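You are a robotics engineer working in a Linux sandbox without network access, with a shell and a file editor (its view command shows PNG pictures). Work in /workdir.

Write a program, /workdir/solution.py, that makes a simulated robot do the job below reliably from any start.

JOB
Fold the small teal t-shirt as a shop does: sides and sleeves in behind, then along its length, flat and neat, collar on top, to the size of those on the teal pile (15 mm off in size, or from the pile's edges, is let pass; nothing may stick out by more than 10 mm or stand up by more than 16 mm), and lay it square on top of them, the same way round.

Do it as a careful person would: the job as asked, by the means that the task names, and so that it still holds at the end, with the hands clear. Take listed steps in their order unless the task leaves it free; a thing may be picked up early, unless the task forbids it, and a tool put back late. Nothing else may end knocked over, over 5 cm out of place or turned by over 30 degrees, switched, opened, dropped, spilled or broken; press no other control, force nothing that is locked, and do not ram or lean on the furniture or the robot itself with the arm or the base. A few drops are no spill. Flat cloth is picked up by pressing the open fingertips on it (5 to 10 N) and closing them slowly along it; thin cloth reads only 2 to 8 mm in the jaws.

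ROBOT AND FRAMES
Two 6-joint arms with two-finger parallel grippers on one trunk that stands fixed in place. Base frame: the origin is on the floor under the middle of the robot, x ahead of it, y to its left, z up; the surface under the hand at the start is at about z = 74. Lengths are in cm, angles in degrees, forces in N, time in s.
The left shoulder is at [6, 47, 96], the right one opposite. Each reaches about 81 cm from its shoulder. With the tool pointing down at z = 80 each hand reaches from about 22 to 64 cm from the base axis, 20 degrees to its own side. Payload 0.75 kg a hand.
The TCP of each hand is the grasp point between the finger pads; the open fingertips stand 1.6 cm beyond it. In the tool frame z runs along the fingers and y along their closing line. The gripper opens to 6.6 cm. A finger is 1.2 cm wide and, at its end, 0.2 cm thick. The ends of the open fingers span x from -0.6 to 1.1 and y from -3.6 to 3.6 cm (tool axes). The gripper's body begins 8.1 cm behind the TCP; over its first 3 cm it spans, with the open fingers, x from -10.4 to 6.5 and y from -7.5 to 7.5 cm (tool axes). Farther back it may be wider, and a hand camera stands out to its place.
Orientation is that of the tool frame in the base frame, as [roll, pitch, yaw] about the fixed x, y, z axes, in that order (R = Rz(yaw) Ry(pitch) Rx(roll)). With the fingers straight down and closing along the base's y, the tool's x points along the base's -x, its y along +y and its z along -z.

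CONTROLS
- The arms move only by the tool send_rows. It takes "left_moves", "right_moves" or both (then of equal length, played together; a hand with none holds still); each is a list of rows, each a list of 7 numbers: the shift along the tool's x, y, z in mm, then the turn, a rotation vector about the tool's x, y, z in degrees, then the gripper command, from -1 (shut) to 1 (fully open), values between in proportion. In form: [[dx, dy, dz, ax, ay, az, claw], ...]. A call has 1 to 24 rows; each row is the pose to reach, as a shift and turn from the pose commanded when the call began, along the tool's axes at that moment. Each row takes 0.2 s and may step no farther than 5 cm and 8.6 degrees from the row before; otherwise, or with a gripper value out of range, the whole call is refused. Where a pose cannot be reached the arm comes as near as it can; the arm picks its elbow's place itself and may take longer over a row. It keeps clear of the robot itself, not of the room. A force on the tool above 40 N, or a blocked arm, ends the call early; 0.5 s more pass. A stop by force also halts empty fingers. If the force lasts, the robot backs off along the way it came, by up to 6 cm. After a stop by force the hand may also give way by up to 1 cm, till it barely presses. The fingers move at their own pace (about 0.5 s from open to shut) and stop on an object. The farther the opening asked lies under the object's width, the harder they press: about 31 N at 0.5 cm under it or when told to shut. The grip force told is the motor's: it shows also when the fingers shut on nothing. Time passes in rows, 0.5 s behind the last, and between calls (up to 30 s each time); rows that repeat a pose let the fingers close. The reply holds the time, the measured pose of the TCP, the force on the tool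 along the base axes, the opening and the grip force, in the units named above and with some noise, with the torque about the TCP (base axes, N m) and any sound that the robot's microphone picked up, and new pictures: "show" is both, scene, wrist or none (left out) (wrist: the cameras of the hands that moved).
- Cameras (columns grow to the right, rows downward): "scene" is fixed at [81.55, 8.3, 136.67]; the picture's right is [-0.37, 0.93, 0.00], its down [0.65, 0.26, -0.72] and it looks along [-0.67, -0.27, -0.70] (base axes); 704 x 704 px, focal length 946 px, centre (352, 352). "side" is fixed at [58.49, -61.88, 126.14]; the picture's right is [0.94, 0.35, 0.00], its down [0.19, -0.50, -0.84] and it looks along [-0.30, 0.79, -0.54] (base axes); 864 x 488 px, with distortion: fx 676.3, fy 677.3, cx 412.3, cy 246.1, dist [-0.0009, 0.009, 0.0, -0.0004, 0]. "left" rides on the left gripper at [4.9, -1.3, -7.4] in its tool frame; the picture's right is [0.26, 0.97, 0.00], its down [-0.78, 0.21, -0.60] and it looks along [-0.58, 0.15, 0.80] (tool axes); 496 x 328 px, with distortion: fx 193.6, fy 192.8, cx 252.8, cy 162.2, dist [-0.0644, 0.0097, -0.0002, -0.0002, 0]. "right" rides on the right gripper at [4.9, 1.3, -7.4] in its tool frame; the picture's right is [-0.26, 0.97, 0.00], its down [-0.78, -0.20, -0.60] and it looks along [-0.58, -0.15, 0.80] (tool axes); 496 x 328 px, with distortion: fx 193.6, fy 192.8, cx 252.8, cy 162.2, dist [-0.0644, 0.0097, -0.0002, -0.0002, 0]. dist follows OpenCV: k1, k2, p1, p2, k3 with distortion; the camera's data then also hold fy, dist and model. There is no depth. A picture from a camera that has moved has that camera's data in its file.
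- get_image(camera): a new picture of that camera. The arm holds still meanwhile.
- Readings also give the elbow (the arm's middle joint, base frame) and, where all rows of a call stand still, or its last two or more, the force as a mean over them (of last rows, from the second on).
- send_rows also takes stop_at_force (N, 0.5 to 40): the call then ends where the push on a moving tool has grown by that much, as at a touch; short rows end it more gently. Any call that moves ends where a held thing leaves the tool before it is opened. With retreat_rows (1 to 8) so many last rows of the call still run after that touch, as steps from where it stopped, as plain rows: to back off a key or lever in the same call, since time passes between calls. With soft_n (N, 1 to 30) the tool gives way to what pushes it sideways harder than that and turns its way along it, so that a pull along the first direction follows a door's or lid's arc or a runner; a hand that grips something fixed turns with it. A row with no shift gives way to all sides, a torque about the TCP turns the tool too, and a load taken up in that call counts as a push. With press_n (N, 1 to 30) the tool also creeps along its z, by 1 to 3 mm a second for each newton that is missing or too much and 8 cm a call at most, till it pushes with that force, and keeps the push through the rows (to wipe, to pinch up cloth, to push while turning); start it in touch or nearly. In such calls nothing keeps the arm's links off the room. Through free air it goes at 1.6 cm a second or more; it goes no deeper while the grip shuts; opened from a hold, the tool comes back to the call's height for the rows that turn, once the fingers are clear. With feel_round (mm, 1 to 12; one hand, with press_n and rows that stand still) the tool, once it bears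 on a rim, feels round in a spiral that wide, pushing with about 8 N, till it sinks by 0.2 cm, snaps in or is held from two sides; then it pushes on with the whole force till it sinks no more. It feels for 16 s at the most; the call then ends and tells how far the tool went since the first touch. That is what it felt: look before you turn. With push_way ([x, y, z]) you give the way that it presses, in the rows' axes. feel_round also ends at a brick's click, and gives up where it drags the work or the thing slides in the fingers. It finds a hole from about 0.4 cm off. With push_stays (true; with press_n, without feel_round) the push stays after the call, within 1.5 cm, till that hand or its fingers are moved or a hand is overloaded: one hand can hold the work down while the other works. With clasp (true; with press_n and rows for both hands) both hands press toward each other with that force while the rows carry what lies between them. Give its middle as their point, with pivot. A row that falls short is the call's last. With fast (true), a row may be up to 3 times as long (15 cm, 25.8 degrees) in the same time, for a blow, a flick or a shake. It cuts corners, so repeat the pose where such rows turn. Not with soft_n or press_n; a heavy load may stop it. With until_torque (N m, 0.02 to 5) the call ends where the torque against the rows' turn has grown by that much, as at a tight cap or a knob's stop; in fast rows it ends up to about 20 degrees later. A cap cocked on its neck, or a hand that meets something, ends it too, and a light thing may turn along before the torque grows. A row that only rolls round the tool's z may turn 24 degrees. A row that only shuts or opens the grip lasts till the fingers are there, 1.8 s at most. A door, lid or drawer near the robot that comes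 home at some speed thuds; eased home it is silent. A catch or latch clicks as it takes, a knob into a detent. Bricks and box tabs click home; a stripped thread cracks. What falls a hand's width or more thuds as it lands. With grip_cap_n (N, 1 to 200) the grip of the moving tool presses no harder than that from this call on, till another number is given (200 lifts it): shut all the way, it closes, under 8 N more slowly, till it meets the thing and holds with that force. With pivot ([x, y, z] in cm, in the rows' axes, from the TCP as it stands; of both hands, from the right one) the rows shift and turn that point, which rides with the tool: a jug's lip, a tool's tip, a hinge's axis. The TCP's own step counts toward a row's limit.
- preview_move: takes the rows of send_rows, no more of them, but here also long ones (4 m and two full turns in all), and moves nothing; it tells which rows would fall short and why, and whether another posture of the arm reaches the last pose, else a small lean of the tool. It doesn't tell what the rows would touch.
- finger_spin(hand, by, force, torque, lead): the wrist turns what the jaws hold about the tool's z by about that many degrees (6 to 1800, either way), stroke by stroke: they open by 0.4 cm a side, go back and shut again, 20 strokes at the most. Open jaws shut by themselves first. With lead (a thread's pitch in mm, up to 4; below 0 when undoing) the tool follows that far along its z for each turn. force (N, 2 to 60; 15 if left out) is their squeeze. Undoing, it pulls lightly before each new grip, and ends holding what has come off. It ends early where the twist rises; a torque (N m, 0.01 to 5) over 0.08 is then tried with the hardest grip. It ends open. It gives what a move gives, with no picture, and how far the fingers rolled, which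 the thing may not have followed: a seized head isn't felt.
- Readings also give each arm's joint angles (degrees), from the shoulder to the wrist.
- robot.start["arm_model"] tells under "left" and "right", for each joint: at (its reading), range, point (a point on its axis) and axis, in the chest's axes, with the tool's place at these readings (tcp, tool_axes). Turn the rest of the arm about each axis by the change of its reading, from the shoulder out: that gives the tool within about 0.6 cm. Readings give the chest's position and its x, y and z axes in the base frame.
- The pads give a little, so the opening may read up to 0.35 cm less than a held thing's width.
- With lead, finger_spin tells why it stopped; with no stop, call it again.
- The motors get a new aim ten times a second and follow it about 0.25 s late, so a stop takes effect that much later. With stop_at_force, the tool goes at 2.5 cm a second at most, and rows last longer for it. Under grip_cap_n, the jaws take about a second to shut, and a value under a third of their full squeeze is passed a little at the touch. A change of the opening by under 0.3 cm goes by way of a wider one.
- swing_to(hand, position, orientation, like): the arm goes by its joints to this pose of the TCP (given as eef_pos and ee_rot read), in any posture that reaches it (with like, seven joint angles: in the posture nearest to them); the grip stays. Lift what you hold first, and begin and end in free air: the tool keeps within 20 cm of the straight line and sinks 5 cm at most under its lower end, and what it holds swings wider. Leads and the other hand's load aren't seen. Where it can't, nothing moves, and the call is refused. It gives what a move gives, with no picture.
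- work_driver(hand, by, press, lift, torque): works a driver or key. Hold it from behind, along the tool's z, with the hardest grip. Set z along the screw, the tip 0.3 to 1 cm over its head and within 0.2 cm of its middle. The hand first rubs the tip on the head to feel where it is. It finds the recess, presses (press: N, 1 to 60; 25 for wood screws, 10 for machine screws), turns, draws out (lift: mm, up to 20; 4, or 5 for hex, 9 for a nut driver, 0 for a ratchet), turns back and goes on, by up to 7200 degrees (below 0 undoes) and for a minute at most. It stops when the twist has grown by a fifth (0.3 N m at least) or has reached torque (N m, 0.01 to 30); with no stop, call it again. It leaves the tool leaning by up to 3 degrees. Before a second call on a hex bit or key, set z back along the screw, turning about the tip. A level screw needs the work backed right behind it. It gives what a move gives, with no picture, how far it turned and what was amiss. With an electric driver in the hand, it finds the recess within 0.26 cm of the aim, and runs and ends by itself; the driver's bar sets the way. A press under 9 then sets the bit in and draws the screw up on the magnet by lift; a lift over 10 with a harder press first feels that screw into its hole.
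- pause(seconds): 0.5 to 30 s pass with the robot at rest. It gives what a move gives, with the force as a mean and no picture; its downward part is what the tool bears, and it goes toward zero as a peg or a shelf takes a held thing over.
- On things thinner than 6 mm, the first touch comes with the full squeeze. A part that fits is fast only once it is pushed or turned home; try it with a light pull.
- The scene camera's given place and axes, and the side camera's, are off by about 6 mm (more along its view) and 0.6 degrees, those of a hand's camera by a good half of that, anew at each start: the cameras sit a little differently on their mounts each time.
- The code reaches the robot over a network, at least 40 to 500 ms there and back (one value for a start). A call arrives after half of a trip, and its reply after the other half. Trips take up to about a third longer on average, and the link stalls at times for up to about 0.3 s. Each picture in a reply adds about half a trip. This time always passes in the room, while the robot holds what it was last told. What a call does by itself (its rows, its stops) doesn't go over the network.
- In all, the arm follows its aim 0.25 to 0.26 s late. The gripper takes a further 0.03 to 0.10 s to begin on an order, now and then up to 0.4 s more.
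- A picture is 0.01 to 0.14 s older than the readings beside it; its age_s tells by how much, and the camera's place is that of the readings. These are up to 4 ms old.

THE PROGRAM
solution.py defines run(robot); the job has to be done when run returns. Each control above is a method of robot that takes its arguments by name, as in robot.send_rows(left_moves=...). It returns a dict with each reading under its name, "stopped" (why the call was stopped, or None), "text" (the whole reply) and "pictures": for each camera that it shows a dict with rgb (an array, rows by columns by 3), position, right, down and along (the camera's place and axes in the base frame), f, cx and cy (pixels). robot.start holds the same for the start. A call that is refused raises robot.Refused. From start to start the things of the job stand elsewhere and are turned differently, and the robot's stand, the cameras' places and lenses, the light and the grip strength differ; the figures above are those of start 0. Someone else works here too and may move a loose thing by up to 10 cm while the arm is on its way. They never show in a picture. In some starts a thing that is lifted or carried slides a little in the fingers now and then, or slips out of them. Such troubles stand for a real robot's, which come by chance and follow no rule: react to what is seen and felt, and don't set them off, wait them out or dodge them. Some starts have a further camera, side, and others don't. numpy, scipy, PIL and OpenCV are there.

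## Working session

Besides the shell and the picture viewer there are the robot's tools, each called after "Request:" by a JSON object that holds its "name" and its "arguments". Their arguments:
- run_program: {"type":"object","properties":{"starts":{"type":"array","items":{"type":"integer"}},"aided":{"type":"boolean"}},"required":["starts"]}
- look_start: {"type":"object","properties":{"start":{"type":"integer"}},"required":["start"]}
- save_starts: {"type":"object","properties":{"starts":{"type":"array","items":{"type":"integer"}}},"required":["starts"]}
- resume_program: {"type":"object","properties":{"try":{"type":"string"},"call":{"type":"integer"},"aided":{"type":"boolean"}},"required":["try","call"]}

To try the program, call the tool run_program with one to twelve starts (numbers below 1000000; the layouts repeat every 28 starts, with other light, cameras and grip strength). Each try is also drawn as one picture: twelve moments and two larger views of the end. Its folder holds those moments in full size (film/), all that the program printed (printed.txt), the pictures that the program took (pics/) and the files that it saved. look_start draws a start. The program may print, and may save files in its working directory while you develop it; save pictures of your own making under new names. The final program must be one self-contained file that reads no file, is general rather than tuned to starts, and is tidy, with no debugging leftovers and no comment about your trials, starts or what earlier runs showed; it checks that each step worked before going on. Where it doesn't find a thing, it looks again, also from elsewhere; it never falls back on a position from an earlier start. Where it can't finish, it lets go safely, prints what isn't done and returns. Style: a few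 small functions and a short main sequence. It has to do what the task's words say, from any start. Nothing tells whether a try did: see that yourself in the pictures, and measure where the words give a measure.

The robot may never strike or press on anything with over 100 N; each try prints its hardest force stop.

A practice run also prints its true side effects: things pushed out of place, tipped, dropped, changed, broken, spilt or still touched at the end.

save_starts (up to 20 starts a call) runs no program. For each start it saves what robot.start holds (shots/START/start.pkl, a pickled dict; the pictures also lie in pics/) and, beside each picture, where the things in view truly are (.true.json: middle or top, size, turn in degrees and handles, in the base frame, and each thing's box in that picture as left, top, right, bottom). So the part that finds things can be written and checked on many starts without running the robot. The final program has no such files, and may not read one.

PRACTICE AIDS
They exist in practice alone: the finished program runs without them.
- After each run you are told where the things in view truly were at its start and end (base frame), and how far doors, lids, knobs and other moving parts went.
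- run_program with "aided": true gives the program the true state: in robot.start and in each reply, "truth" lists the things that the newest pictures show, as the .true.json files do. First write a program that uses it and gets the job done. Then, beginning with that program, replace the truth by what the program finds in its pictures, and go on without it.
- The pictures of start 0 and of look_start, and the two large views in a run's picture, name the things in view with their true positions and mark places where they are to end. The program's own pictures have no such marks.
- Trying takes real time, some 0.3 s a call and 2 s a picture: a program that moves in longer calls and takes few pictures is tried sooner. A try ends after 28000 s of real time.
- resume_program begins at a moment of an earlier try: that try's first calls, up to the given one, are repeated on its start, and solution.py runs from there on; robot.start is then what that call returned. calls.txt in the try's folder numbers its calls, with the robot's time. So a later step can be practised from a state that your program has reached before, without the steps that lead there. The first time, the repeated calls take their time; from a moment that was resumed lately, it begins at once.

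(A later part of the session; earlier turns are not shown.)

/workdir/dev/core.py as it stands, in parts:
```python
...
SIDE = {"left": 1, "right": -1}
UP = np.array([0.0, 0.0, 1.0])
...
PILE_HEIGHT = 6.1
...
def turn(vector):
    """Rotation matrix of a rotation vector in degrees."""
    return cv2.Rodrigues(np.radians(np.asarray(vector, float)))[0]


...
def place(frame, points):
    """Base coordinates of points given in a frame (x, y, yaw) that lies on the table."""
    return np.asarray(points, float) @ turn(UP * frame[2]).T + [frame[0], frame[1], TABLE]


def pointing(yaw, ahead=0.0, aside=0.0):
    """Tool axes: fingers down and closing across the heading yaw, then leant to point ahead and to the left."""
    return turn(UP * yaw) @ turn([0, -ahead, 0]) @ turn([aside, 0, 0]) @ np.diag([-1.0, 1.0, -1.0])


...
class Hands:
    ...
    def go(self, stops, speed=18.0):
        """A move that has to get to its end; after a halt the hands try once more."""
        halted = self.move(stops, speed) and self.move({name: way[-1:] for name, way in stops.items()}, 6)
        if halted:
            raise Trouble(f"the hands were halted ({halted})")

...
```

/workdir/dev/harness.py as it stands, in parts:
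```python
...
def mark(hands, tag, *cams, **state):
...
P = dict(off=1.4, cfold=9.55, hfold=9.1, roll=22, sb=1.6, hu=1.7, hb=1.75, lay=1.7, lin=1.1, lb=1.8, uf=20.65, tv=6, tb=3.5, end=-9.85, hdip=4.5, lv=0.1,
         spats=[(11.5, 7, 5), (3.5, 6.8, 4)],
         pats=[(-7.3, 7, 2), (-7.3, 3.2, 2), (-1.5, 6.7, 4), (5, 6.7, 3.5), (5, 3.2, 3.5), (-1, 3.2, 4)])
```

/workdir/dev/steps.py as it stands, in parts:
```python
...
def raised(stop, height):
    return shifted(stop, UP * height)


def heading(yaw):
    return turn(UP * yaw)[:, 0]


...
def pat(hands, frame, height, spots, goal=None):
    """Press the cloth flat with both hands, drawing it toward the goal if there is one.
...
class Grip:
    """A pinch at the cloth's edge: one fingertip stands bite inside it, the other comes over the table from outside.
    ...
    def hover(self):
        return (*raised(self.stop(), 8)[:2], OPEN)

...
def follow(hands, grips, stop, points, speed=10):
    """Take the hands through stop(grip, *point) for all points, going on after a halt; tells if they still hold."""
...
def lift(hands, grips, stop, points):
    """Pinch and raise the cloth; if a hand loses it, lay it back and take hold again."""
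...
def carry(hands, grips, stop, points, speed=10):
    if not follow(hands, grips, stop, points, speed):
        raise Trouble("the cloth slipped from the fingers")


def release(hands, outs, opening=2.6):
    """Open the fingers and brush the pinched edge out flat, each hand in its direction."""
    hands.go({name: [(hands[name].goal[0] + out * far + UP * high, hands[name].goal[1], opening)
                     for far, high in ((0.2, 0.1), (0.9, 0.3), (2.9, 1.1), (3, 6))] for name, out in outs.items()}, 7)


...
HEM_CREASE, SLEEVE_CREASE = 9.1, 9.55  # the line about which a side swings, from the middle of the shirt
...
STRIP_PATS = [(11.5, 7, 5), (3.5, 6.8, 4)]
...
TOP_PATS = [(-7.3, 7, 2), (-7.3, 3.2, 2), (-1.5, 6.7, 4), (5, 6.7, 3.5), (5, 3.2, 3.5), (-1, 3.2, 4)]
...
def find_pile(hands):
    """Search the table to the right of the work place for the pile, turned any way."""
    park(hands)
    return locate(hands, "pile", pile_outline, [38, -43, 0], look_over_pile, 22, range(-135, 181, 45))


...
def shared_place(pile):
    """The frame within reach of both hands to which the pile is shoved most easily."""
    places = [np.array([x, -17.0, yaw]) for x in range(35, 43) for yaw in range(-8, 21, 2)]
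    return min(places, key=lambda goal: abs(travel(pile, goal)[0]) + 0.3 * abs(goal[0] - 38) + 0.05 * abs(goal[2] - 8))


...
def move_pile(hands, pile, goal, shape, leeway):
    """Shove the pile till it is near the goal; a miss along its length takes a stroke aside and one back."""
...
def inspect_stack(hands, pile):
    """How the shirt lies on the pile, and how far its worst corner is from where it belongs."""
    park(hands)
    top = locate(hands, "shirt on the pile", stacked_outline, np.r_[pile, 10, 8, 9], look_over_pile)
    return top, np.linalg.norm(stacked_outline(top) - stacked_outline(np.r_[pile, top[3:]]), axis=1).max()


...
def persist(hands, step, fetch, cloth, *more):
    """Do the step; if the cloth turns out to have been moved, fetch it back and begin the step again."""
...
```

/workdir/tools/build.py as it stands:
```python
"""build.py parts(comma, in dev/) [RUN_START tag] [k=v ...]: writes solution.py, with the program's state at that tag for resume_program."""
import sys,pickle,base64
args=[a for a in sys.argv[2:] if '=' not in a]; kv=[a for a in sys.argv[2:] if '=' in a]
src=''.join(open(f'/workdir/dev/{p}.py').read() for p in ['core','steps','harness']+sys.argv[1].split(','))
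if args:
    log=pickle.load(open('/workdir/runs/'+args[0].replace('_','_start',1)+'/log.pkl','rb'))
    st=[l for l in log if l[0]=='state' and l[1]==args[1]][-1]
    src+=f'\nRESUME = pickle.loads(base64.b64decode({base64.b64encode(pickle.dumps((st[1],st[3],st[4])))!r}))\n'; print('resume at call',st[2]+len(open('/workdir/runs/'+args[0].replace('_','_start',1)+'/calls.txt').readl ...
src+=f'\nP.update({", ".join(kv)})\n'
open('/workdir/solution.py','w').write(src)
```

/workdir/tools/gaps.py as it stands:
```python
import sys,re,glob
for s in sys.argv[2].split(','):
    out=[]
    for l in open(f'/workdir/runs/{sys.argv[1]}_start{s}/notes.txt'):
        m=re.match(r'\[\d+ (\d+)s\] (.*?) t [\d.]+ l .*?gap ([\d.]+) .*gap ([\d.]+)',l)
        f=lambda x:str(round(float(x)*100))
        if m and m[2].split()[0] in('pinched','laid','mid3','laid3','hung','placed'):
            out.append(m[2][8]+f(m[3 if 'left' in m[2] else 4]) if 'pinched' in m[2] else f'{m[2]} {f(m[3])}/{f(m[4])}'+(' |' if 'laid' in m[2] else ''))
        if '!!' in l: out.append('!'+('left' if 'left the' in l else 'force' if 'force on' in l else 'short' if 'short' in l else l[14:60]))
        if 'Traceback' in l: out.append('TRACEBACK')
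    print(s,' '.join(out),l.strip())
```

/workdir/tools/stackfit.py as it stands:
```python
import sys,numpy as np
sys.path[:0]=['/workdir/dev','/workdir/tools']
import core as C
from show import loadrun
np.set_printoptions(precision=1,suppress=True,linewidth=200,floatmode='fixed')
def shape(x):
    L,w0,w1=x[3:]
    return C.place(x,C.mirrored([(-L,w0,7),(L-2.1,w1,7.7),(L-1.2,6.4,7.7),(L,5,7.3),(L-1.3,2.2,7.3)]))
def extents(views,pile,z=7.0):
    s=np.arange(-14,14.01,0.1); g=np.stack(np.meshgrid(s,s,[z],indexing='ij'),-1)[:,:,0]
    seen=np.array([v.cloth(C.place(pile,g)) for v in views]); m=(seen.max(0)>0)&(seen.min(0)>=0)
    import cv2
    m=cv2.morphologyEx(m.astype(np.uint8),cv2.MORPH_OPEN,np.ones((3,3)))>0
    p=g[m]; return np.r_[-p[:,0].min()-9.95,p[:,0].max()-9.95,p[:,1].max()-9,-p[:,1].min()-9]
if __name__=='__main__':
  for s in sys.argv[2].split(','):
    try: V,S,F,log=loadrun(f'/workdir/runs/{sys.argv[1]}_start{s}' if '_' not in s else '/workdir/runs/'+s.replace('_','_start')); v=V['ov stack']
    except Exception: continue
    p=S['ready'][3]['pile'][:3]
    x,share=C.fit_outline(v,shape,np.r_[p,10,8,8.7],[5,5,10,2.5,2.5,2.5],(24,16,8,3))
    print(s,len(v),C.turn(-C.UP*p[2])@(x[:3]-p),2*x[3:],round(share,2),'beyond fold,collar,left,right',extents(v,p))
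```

```bash
cd /workdir && cat > dev/v34.py <<'EOF'
def stack(hands, packet, pile):
    edge = np.r_[place(packet, (0.3 - packet[3], 0, 0))[:2], packet[2] - 180]
    HALF_SPAN = P["tv"]
    grips = [Grip(hands[name], place(edge, (0, HALF_SPAN * side, 1)), edge[2] - 90 * side, side,
                  bite=3.5, least=0.42, lean=30, dip=4, leeway=1) for name, side in SIDE.items()]

    def stop(grip, frame, along, height, cup=0, laying=0):
        cup *= P["cup"]
        rot = turn(UP * (frame[2] + 20 * cup * grip.side)) @ turn([0, -8 * laying, 0]) @ pointing(-90 * grip.side, 30 + 10 * cup)
        if frame is pile:
            return place(pile, (along + grip.bite, HALF_SPAN * grip.side, PILE_HEIGHT + height + 0.3 * laying * grip.side)), rot, 0
        return place(edge, (along - grip.bite, HALF_SPAN * grip.side, height)), rot, 0

    mark(hands, "ready", x=packet, pile=pile)
    hands.go({grip.name: [raised(grip.hover(), 8), grip.hover()] for grip in grips})
    lift(hands, grips, stop, [(edge, -1, 3), (edge, -6, 8)])
    carry(hands, grips, stop, [(edge, -10, 15, 1), (edge, -10, 25, 1), (pile, 9, 22, 1)])
    mark(hands, "hung", "left")
    carry(hands, grips, stop, [(pile, 8, 17.8, 1), (pile, 6, 15.8, 1), (pile, 1, 12.8, 1)], 8)
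    mark(hands, "half", "left")
    follow(hands, grips, stop, [(pile, -4, 8.4, 0.3, 1), (pile, -8, 4.6, 0, 1), (pile, -9.85, 2.1, 0, 1)], 7)
    mark(hands, "placed", "left")
    release(hands, {name: -heading(pile[2]) for name in SIDE}, 3.5)
    mark(hands, "poured", "left")
    pat(hands, pile, PILE_HEIGHT + 1.8, TOP_PATS)
    mark(hands, "patted", "right")
def put_on_pile(hands, packet):
    home = find_pile(hands)
    pile = move_pile(hands, home, shared_place(home), pile_outline, (2.2, 2.2, 10))
    persist(hands, stack, fetch_packet, packet, pile)
    inspect_stack(hands, pile)
    mark(hands, "over", "side", "scene")
_fold = fold_shirt
def fold_shirt(hands):
    globals().update(HEM_CREASE=P["hfold"], SLEEVE_CREASE=P["cfold"], STRIP_PATS=[(11.5, 6.6, 5), (3.5, P["hfold"] - 2.2, 4)])
    return _fold(hands)
P.update(tv=5.8, cup=1, hfold=7.7)
V = [dict(hfold=h, cfold=c, cup=u) for h in (7.5, 7.9, 8.3) for c, u in ((9.55, 0), (9.55, 1), (9.85, 0), (9.85, 1))]
VAR = dict(zip([0, 3, 11, 5, 20, 10, 12, 1, 2, 16, 19, 7], V))
EOF
python tools/build.py v34 && timeout 550 python tools/dry.py 11,12 2>&1 | tail -8
```

```text
Traceback (most recent call last):
  File "/workdir/tools/dry.py", line 7, in <module>
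    for s in map(int,sys.argv[1:]):
             ~~~^^^^^^^^^^^^^^^^^^
ValueError: invalid literal for int() with base 10: '11,12'
```

```bash
cd /workdir && timeout 570 python tools/dry.py 3 5 16 2>&1 | tail -8 | cut -c1-200
```

```text
3 t 449 l margin [99  0 34 79 14 41] q5 21 [131 7s] laid3 t 194.8 l [ q2 [235 10s] pinched right t  r margin [98  0 29 79 14 21] q5 16 [243 10s] placed t 393.4 l q2 [243 10s] placed t 393.4 l
5 t 449 l margin [99  0 34 79 14 41] q5 18 [245 10s] poured t 396.0 l q2 [235 10s] pinched right t  r margin [98  0 34 79 14 36] q5 18 [131 7s] laid3 t 194.4 l [ q2 [163 9s] ov pile t 262.8 l
16 t 452 l margin [100   0  34  78  14  41] q5 15 [246 10s] poured t 398.8 l q2 [236 10s] pinched right t  r margin [98  0 33 78 14 33] q5 18 [131 7s] laid3 t 196.2 l [ q2 [163 9s] ov pile t 264.6 l
```

Request:
{"name": "run_program", "arguments": {"starts": [756,759,767,761,776,766,768,757,758,772,775,763], "aided": true}}

```text
start 756: the program ran to its end; ended at 443 s after 250 calls; force stops 0; side effects: tee pile was pushed out of place; picture: runs/034_start756/film.png
truly, at the start (base frame, cm): small teal t-shirt middle [49.9, -12.0, 74.2], its own corners (two of the hem, then the upper outer ends) [[29.9, -27.8, 74.2], [28.9, 2.4, 74.3], [59.2, 11.4, 74.3], [60.8, -34.6, 74.3]], the middle of its top edge [67.9, -11.4, 74.2], 100% lying open; folded teal t-shirt middle [43.7, -49.2, 79.1], turned -101.0 degrees; folded teal t-shirt middle [43.0, -49.2, 77.0], turned -100.0 degrees; folded teal t-shirt middle [43.5, -49.8, 75.0], turned -102.0 degrees
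truly, at the end (base frame, cm): small teal t-shirt middle [40.5, -17.1, 81.4], its own corners (two of the hem, then the upper outer ends) [[48.3, -12.1, 80.9], [49.7, -18.2, 80.7], [41.9, -11.7, 81.0], [45.4, -20.9, 81.9]], the middle of its top edge [49.9, -13.9, 80.6], 26% lying open; folded teal t-shirt middle [41.9, -17.0, 79.1], turned -71.0 degrees; folded teal t-shirt middle [41.2, -16.7, 77.0], turned -70.0 degrees; folded teal t-shirt middle [41.7, -16.6, 75.0], turned -71.0 degrees

start 759: the program ran to its end; ended at 457 s after 248 calls; force stops 0; side effects: tee pile was pushed out of place; picture: runs/034_start759/film.png
truly, at the start (base frame, cm): small teal t-shirt middle [44.9, -2.0, 74.2], its own corners (two of the hem, then the upper outer ends) [[24.9, -17.8, 74.2], [23.9, 12.4, 74.3], [54.2, 21.4, 74.3], [55.8, -24.6, 74.3]], the middle of its top edge [62.9, -1.4, 74.2], 100% lying open; folded teal t-shirt middle [35.8, -37.5, 79.1], turned -80.0 degrees; folded teal t-shirt middle [35.2, -37.3, 77.0], turned -79.0 degrees; folded teal t-shirt middle [35.9, -37.7, 75.0], turned -81.0 degrees
truly, at the end (base frame, cm): small teal t-shirt middle [34.6, -16.5, 81.3], its own corners (two of the hem, then the upper outer ends) [[44.6, -15.1, 80.8], [42.3, -19.5, 80.9], [37.5, -10.7, 80.9], [36.6, -22.5, 81.6]], the middle of its top edge [44.7, -16.2, 80.7], 26% lying open; folded teal t-shirt middle [35.6, -17.0, 79.1], turned -95.0 degrees; folded teal t-shirt middle [35.0, -16.9, 77.0], turned -94.0 degrees; folded teal t-shirt middle [35.5, -17.0, 75.0], turned -96.0 degrees

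start 767: the program ran to its end; ended at 441 s after 268 calls; force stops 0; side effects: tee pile was pushed out of place; picture: runs/034_start767/film.png
truly, at the start (base frame, cm): small teal t-shirt middle [40.7, 2.9, 74.2], its own corners (two of the hem, then the upper outer ends) [[20.6, -12.6, 74.2], [19.8, 17.5, 74.2], [50.2, 26.2, 74.3], [51.3, -19.9, 74.3]], the middle of its top edge [58.7, 3.4, 74.2], 100% lying open; folded teal t-shirt middle [29.6, -37.3, 79.1], turned -96.0 degrees; folded teal t-shirt middle [29.0, -37.3, 77.0], turned -94.0 degrees; folded teal t-shirt middle [29.6, -37.9, 75.0], turned -97.0 degrees
truly, at the end (base frame, cm): small teal t-shirt middle [35.4, -16.9, 81.2], its own corners (two of the hem, then the upper outer ends) [[42.6, -15.6, 80.9], [43.9, -23.5, 80.6], [39.9, -14.2, 81.1], [38.1, -20.3, 81.2]], the middle of its top edge [45.5, -18.0, 80.0], 29% lying open; folded teal t-shirt middle [35.4, -16.9, 79.1], turned -96.0 degrees; folded teal t-shirt middle [34.8, -16.8, 77.0], turned -95.0 degrees; folded teal t-shirt middle [35.2, -17.1, 75.0], turned -96.0 degrees

start 761: the program ran to its end; ended at 391 s after 248 calls; force stops 0; side effects: tee pile was pushed out of place; picture: runs/034_start761/film.png
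truly, at the start (base frame, cm): small teal t-shirt middle [44.9, 3.0, 74.2], its own corners (two of the hem, then the upper outer ends) [[24.9, -12.8, 74.2], [23.9, 17.4, 74.3], [54.2, 26.4, 74.3], [55.8, -19.6, 74.3]], the middle of its top edge [62.9, 3.6, 74.2], 100% lying open; folded teal t-shirt middle [44.8, -35.6, 79.1], turned -100.0 degrees; folded teal t-shirt middle [44.1, -35.5, 77.0], turned -99.0 degrees; folded teal t-shirt middle [44.6, -36.1, 75.0], turned -101.0 degrees
truly, at the end (base frame, cm): small teal t-shirt middle [39.7, -18.1, 81.4], its own corners (two of the hem, then the upper outer ends) [[47.9, -14.9, 80.7], [48.7, -16.8, 81.1], [41.2, -12.8, 81.0], [43.2, -20.0, 82.8]], the middle of its top edge [48.6, -13.6, 81.0], 26% lying open; folded teal t-shirt middle [41.6, -17.4, 79.1], turned -68.0 degrees; folded teal t-shirt middle [40.9, -17.3, 77.0], turned -67.0 degrees; folded teal t-shirt middle [41.4, -17.2, 75.0], turned -68.0 degrees

start 776: the program ran to its end; ended at 418 s after 260 calls; force stops 0; side effects: tee pile was pushed out of place; picture: runs/034_start776/film.png
truly, at the start (base frame, cm): small teal t-shirt middle [42.3, -2.2, 74.2], its own corners (two of the hem, then the upper outer ends) [[21.4, -16.7, 74.2], [22.2, 13.4, 74.3], [53.0, 20.5, 74.3], [51.8, -25.5, 74.3]], the middle of its top edge [60.3, -2.7, 74.2], 100% lying open; folded teal t-shirt middle [31.5, -41.1, 79.1], turned -97.0 degrees; folded teal t-shirt middle [30.9, -41.0, 77.0], turned -96.0 degrees; folded teal t-shirt middle [31.3, -41.6, 75.0], turned -99.0 degrees
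truly, at the end (base frame, cm): small teal t-shirt middle [32.8, -16.4, 81.2], its own corners (two of the hem, then the upper outer ends) [[42.7, -11.1, 80.6], [40.9, -20.5, 80.9], [36.8, -11.6, 81.0], [35.5, -20.9, 81.7]], the middle of its top edge [42.6, -16.9, 80.3], 27% lying open; folded teal t-shirt middle [33.9, -16.9, 79.1], turned -95.0 degrees; folded teal t-shirt middle [33.4, -16.7, 77.0], turned -93.0 degrees; folded teal t-shirt middle [33.8, -16.9, 75.0], turned -95.0 degrees

start 766: the program ran to its end; ended at 478 s after 270 calls; force stops 0; side effects: tee pile was pushed out of place; picture: runs/034_start766/film.png
truly, at the start (base frame, cm): small teal t-shirt middle [44.9, -2.0, 74.2], its own corners (two of the hem, then the upper outer ends) [[24.9, -17.8, 74.2], [23.9, 12.4, 74.3], [54.2, 21.4, 74.3], [55.8, -24.6, 74.3]], the middle of its top edge [62.9, -1.4, 74.2], 100% lying open; folded teal t-shirt middle [40.2, -38.5, 79.1], turned -114.0 degrees; folded teal t-shirt middle [39.3, -38.4, 77.0], turned -113.0 degrees; folded teal t-shirt middle [39.6, -39.1, 75.0], turned -115.0 degrees
truly, at the end (base frame, cm): small teal t-shirt middle [40.3, -17.6, 81.2], its own corners (two of the hem, then the upper outer ends) [[45.1, -8.8, 80.5], [48.7, -20.2, 80.9], [42.5, -12.5, 81.2], [43.3, -18.5, 81.2]], the middle of its top edge [49.9, -13.6, 79.5], 29% lying open; folded teal t-shirt middle [40.1, -17.3, 79.1], turned -68.0 degrees; folded teal t-shirt middle [39.4, -17.3, 77.0], turned -67.0 degrees; folded teal t-shirt middle [39.8, -17.1, 75.0], turned -68.0 degrees

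start 768: the program ran to its end; ended at 476 s after 262 calls; force stops 0; side effects: tee pile was pushed out of place; picture: runs/034_start768/film.png
truly, at the start (base frame, cm): small teal t-shirt middle [44.9, -2.0, 74.2], its own corners (two of the hem, then the upper outer ends) [[24.9, -17.8, 74.2], [23.9, 12.4, 74.3], [54.2, 21.4, 74.3], [55.8, -24.6, 74.3]], the middle of its top edge [62.9, -1.4, 74.2], 100% lying open; folded teal t-shirt middle [45.5, -37.9, 79.1], turned -71.0 degrees; folded teal t-shirt middle [44.9, -37.7, 77.0], turned -70.0 degrees; folded teal t-shirt middle [45.7, -38.0, 75.0], turned -72.0 degrees
truly, at the end (base frame, cm): small teal t-shirt middle [37.3, -16.8, 81.1], its own corners (two of the hem, then the upper outer ends) [[43.4, -8.7, 80.7], [47.9, -17.1, 80.6], [40.0, -11.8, 80.9], [40.2, -18.5, 81.2]], the middle of its top edge [46.3, -12.5, 80.3], 29% lying open; folded teal t-shirt middle [38.1, -16.9, 79.1], turned -69.0 degrees; folded teal t-shirt middle [37.4, -16.8, 77.0], turned -67.0 degrees; folded teal t-shirt middle [37.9, -16.7, 75.0], turned -69.0 degrees

start 757: the program ran to its end; ended at 405 s after 263 calls; force stops 0; side effects: tee pile was pushed out of place; picture: runs/034_start757/film.png
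truly, at the start (base frame, cm): small teal t-shirt middle [42.5, -3.0, 74.2], its own corners (two of the hem, then the upper outer ends) [[22.7, -18.9, 74.2], [21.3, 11.2, 74.3], [51.6, 20.5, 74.3], [53.6, -25.5, 74.3]], the middle of its top edge [60.5, -2.2, 74.2], 100% lying open; folded teal t-shirt middle [34.5, -43.9, 79.1], turned -87.0 degrees; folded teal t-shirt middle [33.9, -43.7, 77.0], turned -86.0 degrees; folded teal t-shirt middle [34.6, -44.4, 75.0], turned -89.0 degrees
truly, at the end (base frame, cm): small teal t-shirt middle [33.2, -16.2, 81.3], its own corners (two of the hem, then the upper outer ends) [[41.8, -14.8, 80.8], [41.8, -19.2, 81.2], [36.2, -11.4, 81.1], [36.3, -21.0, 82.5]], the middle of its top edge [43.2, -16.2, 80.3], 26% lying open; folded teal t-shirt middle [34.9, -16.9, 79.1], turned -95.0 degrees; folded teal t-shirt middle [34.4, -16.8, 77.0], turned -94.0 degrees; folded teal t-shirt middle [34.8, -16.8, 75.0], turned -95.0 degrees

start 758: the program ran to its end; ended at 409 s after 257 calls; force stops 0; side effects: tee pile was pushed out of place; picture: runs/034_start758/film.png
truly, at the start (base frame, cm): small teal t-shirt middle [44.9, -7.0, 74.2], its own corners (two of the hem, then the upper outer ends) [[24.9, -22.8, 74.2], [23.9, 7.4, 74.3], [54.2, 16.4, 74.3], [55.8, -29.6, 74.3]], the middle of its top edge [62.9, -6.4, 74.2], 100% lying open; folded teal t-shirt middle [33.1, -36.4, 79.1], turned -89.0 degrees; folded teal t-shirt middle [32.6, -36.3, 77.0], turned -88.0 degrees; folded teal t-shirt middle [33.2, -36.9, 75.0], turned -91.0 degrees
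truly, at the end (base frame, cm): small teal t-shirt middle [33.8, -16.4, 81.2], its own corners (two of the hem, then the upper outer ends) [[43.5, -12.6, 80.6], [40.8, -21.2, 81.2], [37.7, -12.6, 81.0], [37.4, -21.7, 82.0]], the middle of its top edge [43.3, -17.8, 80.3], 28% lying open; folded teal t-shirt middle [34.7, -16.8, 79.1], turned -97.0 degrees; folded teal t-shirt middle [34.1, -16.7, 77.0], turned -95.0 degrees; folded teal t-shirt middle [34.5, -16.9, 75.0], turned -97.0 degrees

start 772: the program ran to its end; ended at 439 s after 248 calls; force stops 0; side effects: tee pile was pushed out of place; picture: runs/034_start772/film.png
truly, at the start (base frame, cm): small teal t-shirt middle [39.3, 1.5, 74.2], its own corners (two of the hem, then the upper outer ends) [[19.3, -14.2, 74.2], [18.3, 15.9, 74.3], [48.7, 24.8, 74.3], [50.1, -21.2, 74.3]], the middle of its top edge [57.3, 2.1, 74.2], 100% lying open; folded teal t-shirt middle [43.1, -39.7, 79.1], turned -85.0 degrees; folded teal t-shirt middle [42.5, -39.4, 77.0], turned -84.0 degrees; folded teal t-shirt middle [43.2, -40.0, 75.0], turned -87.0 degrees
truly, at the end (base frame, cm): small teal t-shirt middle [38.9, -17.0, 81.3], its own corners (two of the hem, then the upper outer ends) [[43.8, -8.5, 80.2], [47.2, -18.9, 80.5], [41.7, -11.3, 81.6], [43.9, -20.7, 82.4]], the middle of its top edge [48.5, -13.7, 79.2], 28% lying open; folded teal t-shirt middle [38.8, -17.7, 79.1], turned -72.0 degrees; folded teal t-shirt middle [38.1, -17.4, 77.0], turned -70.0 degrees; folded teal t-shirt middle [38.6, -17.4, 75.0], turned -71.0 degrees

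start 775: the program ran to its end; ended at 431 s after 276 calls; force stops 0; side effects: tee pile was pushed out of place; picture: runs/034_start775/film.png
truly, at the start (base frame, cm): small teal t-shirt middle [39.9, -7.0, 74.2], its own corners (two of the hem, then the upper outer ends) [[19.9, -22.8, 74.2], [18.9, 7.4, 74.3], [49.2, 16.4, 74.3], [50.8, -29.6, 74.3]], the middle of its top edge [57.9, -6.4, 74.2], 100% lying open; folded teal t-shirt middle [30.1, -37.5, 79.1], turned -89.0 degrees; folded teal t-shirt middle [29.5, -37.4, 77.0], turned -88.0 degrees; folded teal t-shirt middle [30.2, -38.0, 75.0], turned -90.0 degrees
truly, at the end (base frame, cm): small teal t-shirt middle [34.0, -16.7, 81.1], its own corners (two of the hem, then the upper outer ends) [[43.7, -12.5, 80.6], [42.5, -23.1, 80.8], [39.0, -13.4, 81.0], [37.3, -21.4, 81.7]], the middle of its top edge [43.4, -17.6, 80.6], 28% lying open; folded teal t-shirt middle [34.1, -17.0, 79.1], turned -95.0 degrees; folded teal t-shirt middle [33.5, -16.9, 77.0], turned -94.0 degrees; folded teal t-shirt middle [33.9, -17.0, 75.0], turned -95.0 degrees

start 763: the program ran to its end; ended at 426 s after 256 calls; force stops 0; side effects: tee pile was pushed out of place; picture: runs/034_start763/film.png
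truly, at the start (base frame, cm): small teal t-shirt middle [44.9, -7.0, 74.2], its own corners (two of the hem, then the upper outer ends) [[24.9, -22.8, 74.2], [23.9, 7.4, 74.3], [54.2, 16.4, 74.3], [55.8, -29.6, 74.3]], the middle of its top edge [62.9, -6.4, 74.2], 100% lying open; folded teal t-shirt middle [40.0, -40.5, 79.1], turned -106.0 degrees; folded teal t-shirt middle [39.2, -40.4, 77.0], turned -105.0 degrees; folded teal t-shirt middle [39.6, -41.1, 75.0], turned -108.0 degrees
truly, at the end (base frame, cm): small teal t-shirt middle [37.3, -17.2, 81.2], its own corners (two of the hem, then the upper outer ends) [[43.9, -11.3, 81.0], [46.7, -17.2, 80.8], [39.0, -11.6, 81.1], [42.1, -19.4, 82.1]], the middle of its top edge [46.6, -13.1, 80.3], 29% lying open; folded teal t-shirt middle [38.2, -17.4, 79.1], turned -68.0 degrees; folded teal t-shirt middle [37.5, -17.3, 77.0], turned -66.0 degrees; folded teal t-shirt middle [37.9, -17.1, 75.0], turned -68.0 degrees
```

```bash
cd /workdir && cp dev/old/final_025.py solution.py; S=756,759,767,761,776,766,768,757,758,772,775,763; python tools/gaps.py 034 $S; python tools/stackfit.py 034 $S; python tools/flare.py -v 034; python tools/pats.py -v 034;  NOFIT=1 python tools/show.py tmp/a.png 4 320 034 $S 'fr:ov stack'
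```

```text
756 r23 l21 laid 18/21 | l23 r23 laid 21/23 | l44 r36 laid3 29/36 | l75 r68 hung 73/65 placed 73/62 [250 2227s] end
759 r21 l17 laid 8/21 | l22 r21 laid 21/20 | l20 r22 laid3 20/20 | l83 r64 hung 78/60 placed 78/59 [248 2343s] end
767 r22 l20 laid 18/22 | l34 r22 laid 22/20 | l31 r40 laid3 29/40 | l70 r56 hung 65/49 placed 65/47 [268 2184s] end
761 r21 l23 laid 23/23 | l23 r21 laid 23/21 | l23 r46 laid3 21/41 | l74 r64 hung 69/62 placed 69/62 [248 2115s] end
776 r26 l14 laid 10/24 | l24 r22 laid 22/20 | l22 r29 laid3 20/27 | l70 r71 hung 66/68 placed 66/68 [260 2192s] end
766 r23 l20 laid 20/22 | l22 r23 laid 23/23 | l20 r45 laid3 17/29 | l47 r73 hung 42/68 placed 42/68 [270 2299s] end
768 r22 l22 laid 22/22 | l22 r15 laid 22/15 | l28 r34 laid3 28/31 | l84 r74 hung 78/68 placed 78/68 [262 2272s] end
757 r25 l18 laid 14/25 | l22 r22 laid 22/22 | l29 r22 laid3 25/22 | l90 r86 hung 83/83 placed 83/83 [263 2049s] end
758 r26 l20 laid 23/23 | l23 r23 laid 20/20 | l40 r46 laid3 40/46 | l66 r76 hung 53/69 placed 53/73 [257 2145s] end
772 r24 l14 laid 14/24 | l24 r20 laid 24/20 | l31 r31 laid3 31/31 | l71 r78 hung 65/68 placed 65/68 [248 2244s] end
775 r25 l0 l25 laid 23/25 | l25 r25 laid 25/25 | l38 r35 laid3 30/30 | l70 r78 hung 65/70 placed 65/72 [276 2166s] end
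763 r23 l13 laid 13/23 | l23 r26 laid 23/24 | l39 r26 laid3 38/24 | l84 r84 hung 73/73 placed 73/73 [256 2242s] end
756 4 [-0.7  0.5 -1.4] [20.3 16.7 16.7] 0.84 beyond fold,collar,left,right [ 0.9 -0.7 -0.1 -1.0]
759 4 [-0.1  0.7 -0.2] [20.3 16.6 16.8] 0.86 beyond fold,collar,left,right [ 0.8  0.0  0.1 -1.2]
767 4 [ 0.7  0.1 -2.3] [20.5 16.3 18.8] 0.86 beyond fold,collar,left,right [-0.3  0.8  0.1  0.4]
761 4 [-0.9  0.3  1.1] [20.3 16.1 17.0] 0.87 beyond fold,collar,left,right [ 1.3 -1.2 -0.0 -0.9]
776 4 [-0.5  0.5  4.3] [20.1 16.6 18.0] 0.95 beyond fold,collar,left,right [ 0.7 -0.4  0.8 -0.6]
766 4 [ 0.8 -0.2  1.3] [20.4 17.0 17.9] 0.85 beyond fold,collar,left,right [-0.4  0.1 -0.3 -0.1]
768 8 [0.1 0.6 4.3] [20.6 17.0 18.7] 0.91 beyond fold,collar,left,right [ 0.6  0.7  1.3 -0.6]
757 8 [-0.8  0.6  3.2] [19.9 16.0 17.5] 0.92 beyond fold,collar,left,right [ 1.0 -1.0  0.3 -1.3]
758 4 [-0.5  0.3 -0.7] [20.1 15.8 18.6] 0.83 beyond fold,collar,left,right [ 1.0 -0.6  0.3 -0.4]
772 4 [0.7 0.5 2.7] [20.4 16.0 17.5] 0.9 beyond fold,collar,left,right [-0.1  0.3  0.6 -1.2]
775 4 [0.4 0.3 0.1] [20.1 15.9 19.4] 0.98 beyond fold,collar,left,right [-0.2  0.6  0.7  0.2]
763 4 [-0.1  0.7  2.0] [20.5 17.1 17.9] 0.85 beyond fold,collar,left,right [ 0.4  0.0  0.8 -0.9]
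 756 [ 6.2  8.0  8.3  8.4] [ 0.5 -1.6  0.3] [ 0.9 -1.2 -0.1] [-0.0 -4.2 -2.0] [ 3.0 -3.2  0.8]
 757 [ 7.3  8.0  8.7  8.7] [ 0.9 -2.2 -0.3] [ 1.7 -2.3  0.2] [ 0.4 -3.3 -0.9] [ 2.9 -1.5  1.6]
 758 [ 8.3  7.4  8.4  8.5] [ 2.6 -0.9  0.1] [ 1.8 -3.6 -0.1] [ 2.3 -4.6 -1.9] [ 5.5 -3.4  0.3]
 759 [ 7.0  7.6  8.9  7.9] [ 0.5 -1.1 -0.0] [ 1.1 -1.2  0.3] [ 0.1 -2.1 -0.3] [ 2.7 -1.9  1.6]
 761 [ 7.6  6.6  8.9  9.1] [ 1.1  0.0  0.2] [ 1.5 -1.2 -0.0] [-0.1 -1.9  0.2] [ 0.3 -1.8  1.2]
 763 [ 6.9  8.5  9.1  8.5] [ 0.5 -2.6  0.4] [ 1.6 -2.9 -0.0] [ 2.7 -3.7 -0.3] [ 3.9 -2.6  1.2]
 766 [ 7.9  8.1  8.9  8.6] [ 1.0 -2.5  0.0] [ 2.9 -3.6  0.3] [ 4.6 -5.4 -1.1] [ 6.3 -5.6  0.0]
 767 [ 6.9  7.4  9.3  8.9] [ 0.3 -1.4 -0.2] [ 0.3 -1.3  0.1] [ 0.9 -4.6 -0.7] [ 2.3 -5.4  0.2]
 768 [ 7.7  8.2  8.7  9.1] [ 2.3 -1.7  0.2] [ 2.6 -2.6  0.2] [ 3.7 -4.6 -0.1] [ 6.2 -3.3  1.6]
 772 [ 7.7  8.1  8.6  8.3] [ 1.3 -2.7 -0.6] [ 2.4 -2.0 -0.1] [ 4.6 -4.0 -1.1] [ 7.0 -3.9  0.6]
 775 [ 7.4  8.1  8.8  8.7] [ 1.4 -2.2 -0.4] [ 1.7 -5.7 -0.5] [ 2.1 -7.3 -1.9] [ 5.0 -5.6 -0.1]
 776 [ 7.6  8.0  8.7  8.3] [ 0.9 -2.7 -0.3] [ 2.8 -3.7  0.1] [ 2.9 -4.1 -0.5] [ 6.5 -3.0  0.7]
034 hemL,R,shL,R [ 7.4  7.8  8.8  8.6] [ 1.1 -1.8 -0.1] [ 1.8 -2.6  0.0] [ 2.0 -4.2 -0.9] [ 4.3 -3.4  0.8]
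034 hemL,R,shL,R [ 0.5  0.5  0.3  0.3] [ 0.7  0.8  0.3] [ 0.7  1.3  0.2] [ 1.7  1.4  0.7] [ 2.0  1.4  0.6]
 756 neck [ 0.5  0.2  0.4  0.2  0.6  0.8  0.8  0.8] top [ 4.9  3.9  3.9  3.8  3.7  3.7  3.5  3.4]
 757 neck [ 1.8  1.8  1.8  1.7  1.9  1.9  1.8  1.6] top [ 4.7  3.9  3.8  3.8  3.7  3.7  3.4  3.1]
 758 neck [ 0.1  0.3  0.3  0.3  0.3  0.3  0.3  0.3] top [ 4.2  3.7  3.2  3.2  3.1  2.8  2.8  2.8]
 759 neck [ 1.2  1.1  1.2  1.2  1.5  1.8  1.6  1.6] top [ 5.0  4.1  3.5  3.3  3.2  3.1  2.8  2.9]
 761 neck [ 1.7  1.6  1.6  1.3  1.4  1.4  1.4  1.2] top [ 5.2  4.3  4.2  4.0  3.9  3.9  3.8  3.5]
 763 neck [ 1.3  1.1  1.2  1.1  1.2  1.2  1.2  1.2] top [ 4.7  3.3  3.2  3.2  3.0  3.0  2.9  2.9]
 766 neck [-0.3 -0.2  0.1 -0.0  0.1  0.2  0.1  0.0] top [ 3.8  3.6  3.5  3.5  3.2  3.1  3.0  2.9]
 767 neck [ 0.3  0.3  0.3  0.3  0.3  0.2  0.2  0.2] top [ 3.8  3.6  3.5  3.5  3.1  3.0  2.8  2.9]
 768 neck [ 1.7  1.6  1.7  1.6  1.6  1.6  1.6  1.6] top [ 5.0  3.6  3.4  3.3  3.2  3.1  3.0  3.0]
 772 neck [ 0.2  0.5  0.6  0.5  0.8  0.7  0.7  0.6] top [ 4.3  4.0  4.0  3.9  3.9  3.9  3.4  3.3]
 775 neck [-0.0  0.1  0.1  0.1 -0.0  0.0 -0.1 -0.1] top [ 3.9  3.0  2.9  2.8  2.7  2.6  2.6  2.5]
 776 neck [ 1.1  1.1  1.1  1.0  0.9  0.8  0.7  0.7] top [ 4.5  3.5  3.2  3.2  2.9  2.9  2.9  2.9]
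12
neck v     mean [ 0.8  0.8  0.9  0.8  0.9  0.9  0.9  0.8] std [ 0.7  0.6  0.6  0.6  0.6  0.6  0.6  0.6] step std [ 0.1  0.1  0.1  0.2  0.1  0.1  0.1]
hem mid    mean [ 0.4  0.4  0.5  0.4  0.5  0.5  0.5  0.4] std [ 0.9  0.9  0.9  0.9  0.9  0.9  0.9  0.9] step std [ 0.1  0.0  0.0  0.1  0.1  0.1  0.0]
hem spread mean [ 7.7  7.7  7.7  7.7  7.7  7.7  7.7  7.7] std [ 2.9  2.9  2.9  2.9  2.9  2.9  2.9  2.9] step std [ 0.1  0.0  0.1  0.1  0.1  0.1  0.1]
top        mean [ 4.5  3.7  3.5  3.5  3.3  3.2  3.1  3.0] std [ 0.5  0.3  0.4  0.3  0.4  0.4  0.3  0.3] step std [ 0.4  0.2  0.1  0.1  0.1  0.1  0.1]
neck u     mean [ 8.7  8.8  8.8  8.7  8.7  8.8  8.9  8.9] std [ 0.8  0.7  0.8  0.8  0.8  0.8  0.8  0.8] step std [ 0.1  0.0  0.0  0.1  0.1  0.1  0.0]
```

View /workdir/tmp/a.png

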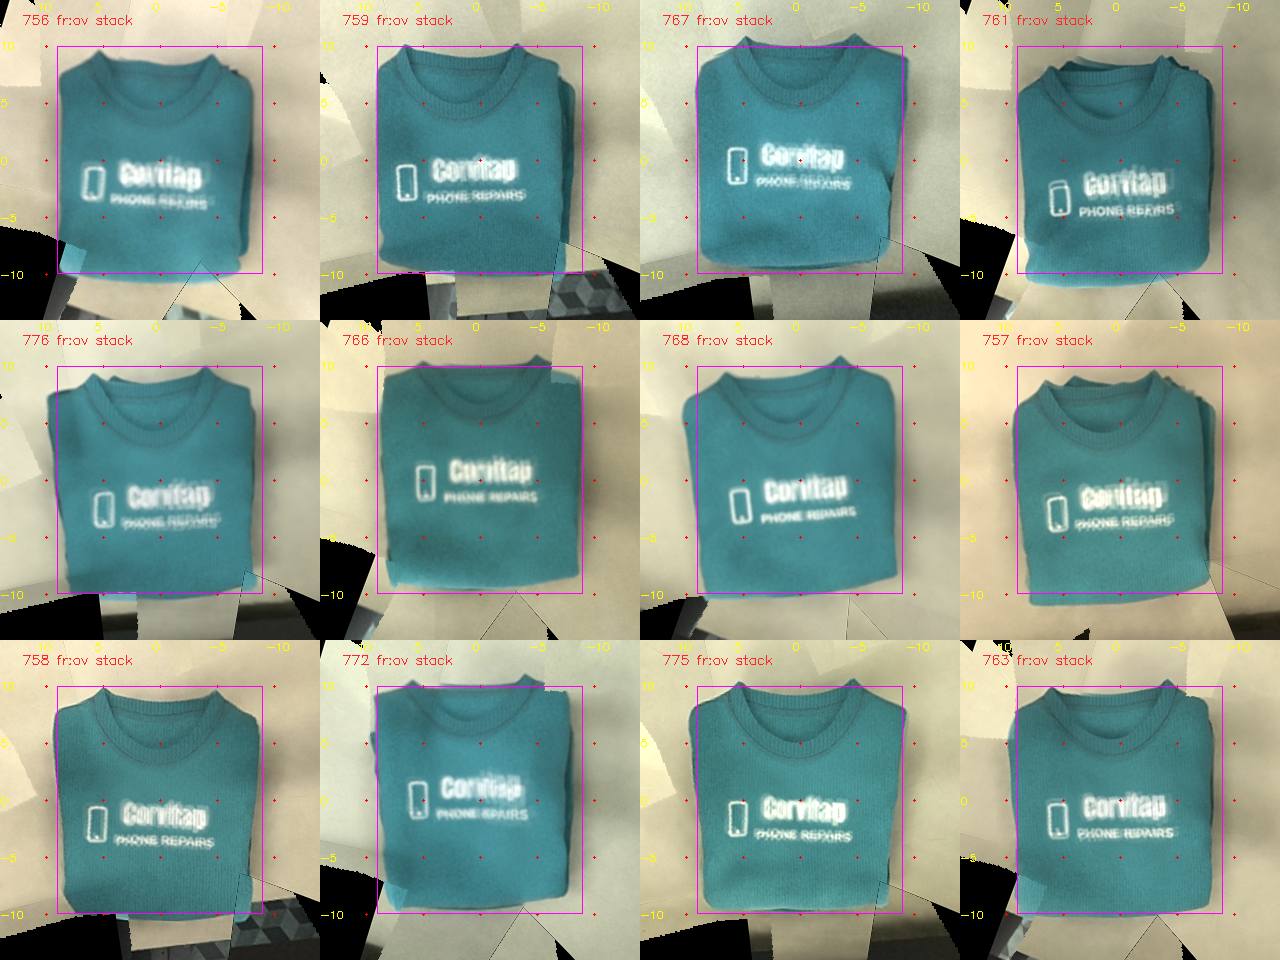

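```bash
cd /workdir && python tools/gaps.py 024 700,703,707,708,709,710,713,715,718,720,723,724 | cut -c1-100; python tools/hem.py 024 700,703,707,708,709,710,713,715,718,720,723,724 | grep left | cut -c1-110; python tools/hem.py 034 756,759,767,761,776,766,768,757,758,772,775,763,027_731,027_728,027_739,027_748 | grep left| cut -c1-110; diff dev/old/steps_025.py dev/steps.py; diff dev/old/core_025.py dev/core.py
```

```text
700 r23 l17 laid 17/23 | l25 r23 laid 23/23 | l42 r36 laid3 25/21 | l67 r61 hung 51/59 placed 51/59 
703 r23 l19 laid 19/23 | l19 r23 laid 19/23 | l27 r42 laid3 23/27 | l80 r76 hung 72/68 placed 76/72 
707 r26 l17 laid 14/25 | l23 r21 laid 22/21 | l27 r29 laid3 25/28 | l64 r60 hung 60/58 placed 60/58 
708 r22 l18 laid 17/22 | l22 r21 laid 22/20 | l29 r36 laid3 25/20 | l76 r62 hung 67/62 placed 71/62 
709 r26 l0 l35 laid 22/24 | l22 r27 laid 22/26 | l43 r24 laid3 22/22 | l69 r86 hung 66/78 placed 67/
710 r20 l17 laid 17/20 | l24 r24 laid 24/24 | l37 r24 laid3 34/24 | l68 r85 hung 65/78 placed 65/78 
713 r22 l17 laid 17/22 | l22 r22 laid 22/22 | l31 r36 laid3 28/36 | l81 r70 hung 78/67 placed 78/67 
715 r23 l21 laid 21/23 | l26 r34 laid 26/34 | l31 r18 laid3 26/16 | l78 r65 hung 73/62 placed 73/62 
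718 r22 !short !short !short l255 !short !short l18 laid 18/22 | l22 r22 laid 18/22 | l41 r41 laid3 
720 r26 l23 laid 23/26 | l20 r23 laid 23/23 | l41 r41 laid3 38/26 | l72 r72 hung 67/64 placed 67/64 
723 r23 l14 laid 12/23 | l23 r22 laid 24/22 | l35 r32 laid3 34/31 | l78 r68 hung 72/66 placed 72/66 
724 r26 l24 laid 22/26 | l22 r22 laid 22/22 | l38 r40 laid3 38/38 | l74 r70 hung 67/61 placed 67/61 
   700 left inner(u,in,z) [3.62 2.11 0.29] dip 2.1 lean 25 gap 0.17 tip moved [-0.39 -0.5 ] far corner moved [
   703 left inner(u,in,z) [ 2.22  1.42 -0.16] dip 2.7 lean 30 gap 0.19 tip moved [-0.23 -0.53] far corner move
   707 left inner(u,in,z) [2.98 1.66 0.15] dip 2.2 lean 28 gap 0.17 tip moved [-0.25 -0.61] far corner moved [
   708 left inner(u,in,z) [2.4  1.26 0.33] dip 2.1 lean 23 gap 0.18 tip moved [-0.24 -0.49] far corner moved [
   709 left inner(u,in,z) [4.2  1.53 0.37] dip 2.6 lean 20 gap 0.00 tip moved [-0.2  -0.55] far corner moved [
   709 left inner(u,in,z) [3.35 2.39 0.42] dip 2.5 lean 20 gap 0.35 tip moved [-0.24 -0.86] far corner moved [
   710 left inner(u,in,z) [2.18 1.67 0.24] dip 2.9 lean 32 gap 0.17 tip moved [-0.17 -0.76] far corner moved [
   713 left inner(u,in,z) [2.81 1.75 0.07] dip 2.4 lean 24 gap 0.17 tip moved [-0.27 -0.86] far corner moved [
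   715 left inner(u,in,z) [2.48 1.75 0.24] dip 2.5 lean 26 gap 0.21 tip moved [-0.21 -0.69] far corner moved [
   718 left inner(u,in,z) [1.79 1.83 0.7 ] dip 3.1 lean 29 gap 2.55 tip moved [-0.68 -1.38] far corner moved [
   718 left inner(u,in,z) [1.52 1.07 2.25] dip 2.0 lean 31 gap 0.18 tip moved [ 0.01 -0.36] far corner moved [
   720 left inner(u,in,z) [2.79 1.8  0.42] dip 3.1 lean 27 gap 0.23 tip moved [-0.24 -0.48] far corner moved [
   723 left inner(u,in,z) [2.85 1.62 0.52] dip 2.4 lean 23 gap 0.14 tip moved [-0.24 -0.5 ] far corner moved [
   724 left inner(u,in,z) [3.03 1.94 0.31] dip 2.5 lean 29 gap 0.24 tip moved [-0.17 -0.5 ] far corner moved [
   756 left inner(u,in,z) [3.67 2.1  0.15] dip 2.8 lean 28 gap 0.21 tip moved [-0.33 -0.45] far corner moved [
   759 left inner(u,in,z) [2.86 1.67 0.35] dip 2.7 lean 32 gap 0.17 tip moved [-0.32 -0.75] far corner moved [
   767 left inner(u,in,z) [2.96 1.76 0.32] dip 2.2 lean 21 gap 0.20 tip moved [-0.28 -0.46] far corner moved [
   761 left inner(u,in,z) [2.79 2.07 0.16] dip 2.8 lean 24 gap 0.23 tip moved [-0.21 -0.59] far corner moved [
   776 left inner(u,in,z) [3.19 1.52 0.39] dip 2.3 lean 31 gap 0.14 tip moved [-0.17 -0.43] far corner moved [
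   766 left inner(u,in,z) [2.1  1.78 0.27] dip 2.8 lean 32 gap 0.20 tip moved [-0.22 -0.52] far corner moved [
   768 left inner(u,in,z) [2.4  1.82 0.51] dip 3.8 lean 37 gap 0.22 tip moved [-0.19 -0.51] far corner moved [
   757 left inner(u,in,z) [2.28 1.66 0.27] dip 2.0 lean 26 gap 0.18 tip moved [-0.27 -0.51] far corner moved [
   758 left inner(u,in,z) [3.02 1.88 0.23] dip 2.7 lean 25 gap 0.20 tip moved [-0.28 -0.6 ] far corner moved [
   772 left inner(u,in,z) [2.89 1.66 0.44] dip 2.1 lean 26 gap 0.14 tip moved [-0.23 -0.25] far corner moved [
   775 left inner(u,in,z) [3.95 1.64 0.63] dip 2.1 lean 29 gap 0.00 tip moved [-0.24 -0.34] far corner moved [
   775 left inner(u,in,z) [2.86 2.63 0.64] dip 1.8 lean 28 gap 0.25 tip moved [-0.26 -0.33] far corner moved [
   763 left inner(u,in,z) [3.03 2.2  0.32] dip 2.6 lean 22 gap 0.13 tip moved [-0.41 -0.59] far corner moved [
027_731 left inner(u,in,z) [2.7  1.61 0.31] dip 2.0 lean 29 gap 0.00 tip moved [-0.3  -0.47] far corner moved 
027_731 left inner(u,in,z) [2.29 1.95 0.13] dip 2.2 lean 28 gap 0.23 tip moved [-0.02 -0.9 ] far corner moved 
027_728 left inner(u,in,z) [ 3.67  1.73 -0.01] dip 2.4 lean 29 gap 0.17 tip moved [-0.35 -0.5 ] far corner mov
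027_739 left inner(u,in,z) [2.66 1.81 0.33] dip 2.3 lean 23 gap 0.19 tip moved [-0.13 -0.46] far corner moved 
027_748 left inner(u,in,z) [3.23 1.82 0.5 ] dip 2.5 lean 27 gap 0.20 tip moved [-0.18 -0.45] far corner moved 
206a207,210
>     def closing_shift(self):
>         """How the hand moves as it shuts, so that the outer fingertip stays on the table and does the travelling."""
>         return -self.arm.gap * (0.65 * self.out + 0.5 * np.sin(np.radians(self.dip)) * UP)
> 
226c230
<             if not hands.press(name, 4, steps, -0.65 * grip.side * arm.gap):
---
>             if not hands.press(name, 4, steps, grip.closing_shift()):
265,267c265,268
<     def press(self, name, force, openings, shift=0.0):
<         """Press straight down while the fingers go through the openings and the hand shifts along their line."""
<         rows = [[0, 10 * shift * (i + 1) / len(openings), 0, 0, 0, 0, min(1, 2 * opening / OPEN - 1)]
---
>     def press(self, name, force, openings, shift=(0, 0, 0)):
>         """Press straight down while the fingers go through the openings and the hand shifts."""
>         rot = self[name].tip()[1]
>         rows = [[*(10 * (i + 1) / len(openings) * rot.T @ shift).tolist(), 0, 0, 0, min(1, 2 * opening / OPEN - 1)]
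270c271
<         return self.send({name: rows}, press_n=force, push_way=(-UP @ self[name].tip()[1]).tolist())["stopped"]
---
>         return self.send({name: rows}, press_n=force, push_way=(-UP @ rot).tolist())["stopped"]
```

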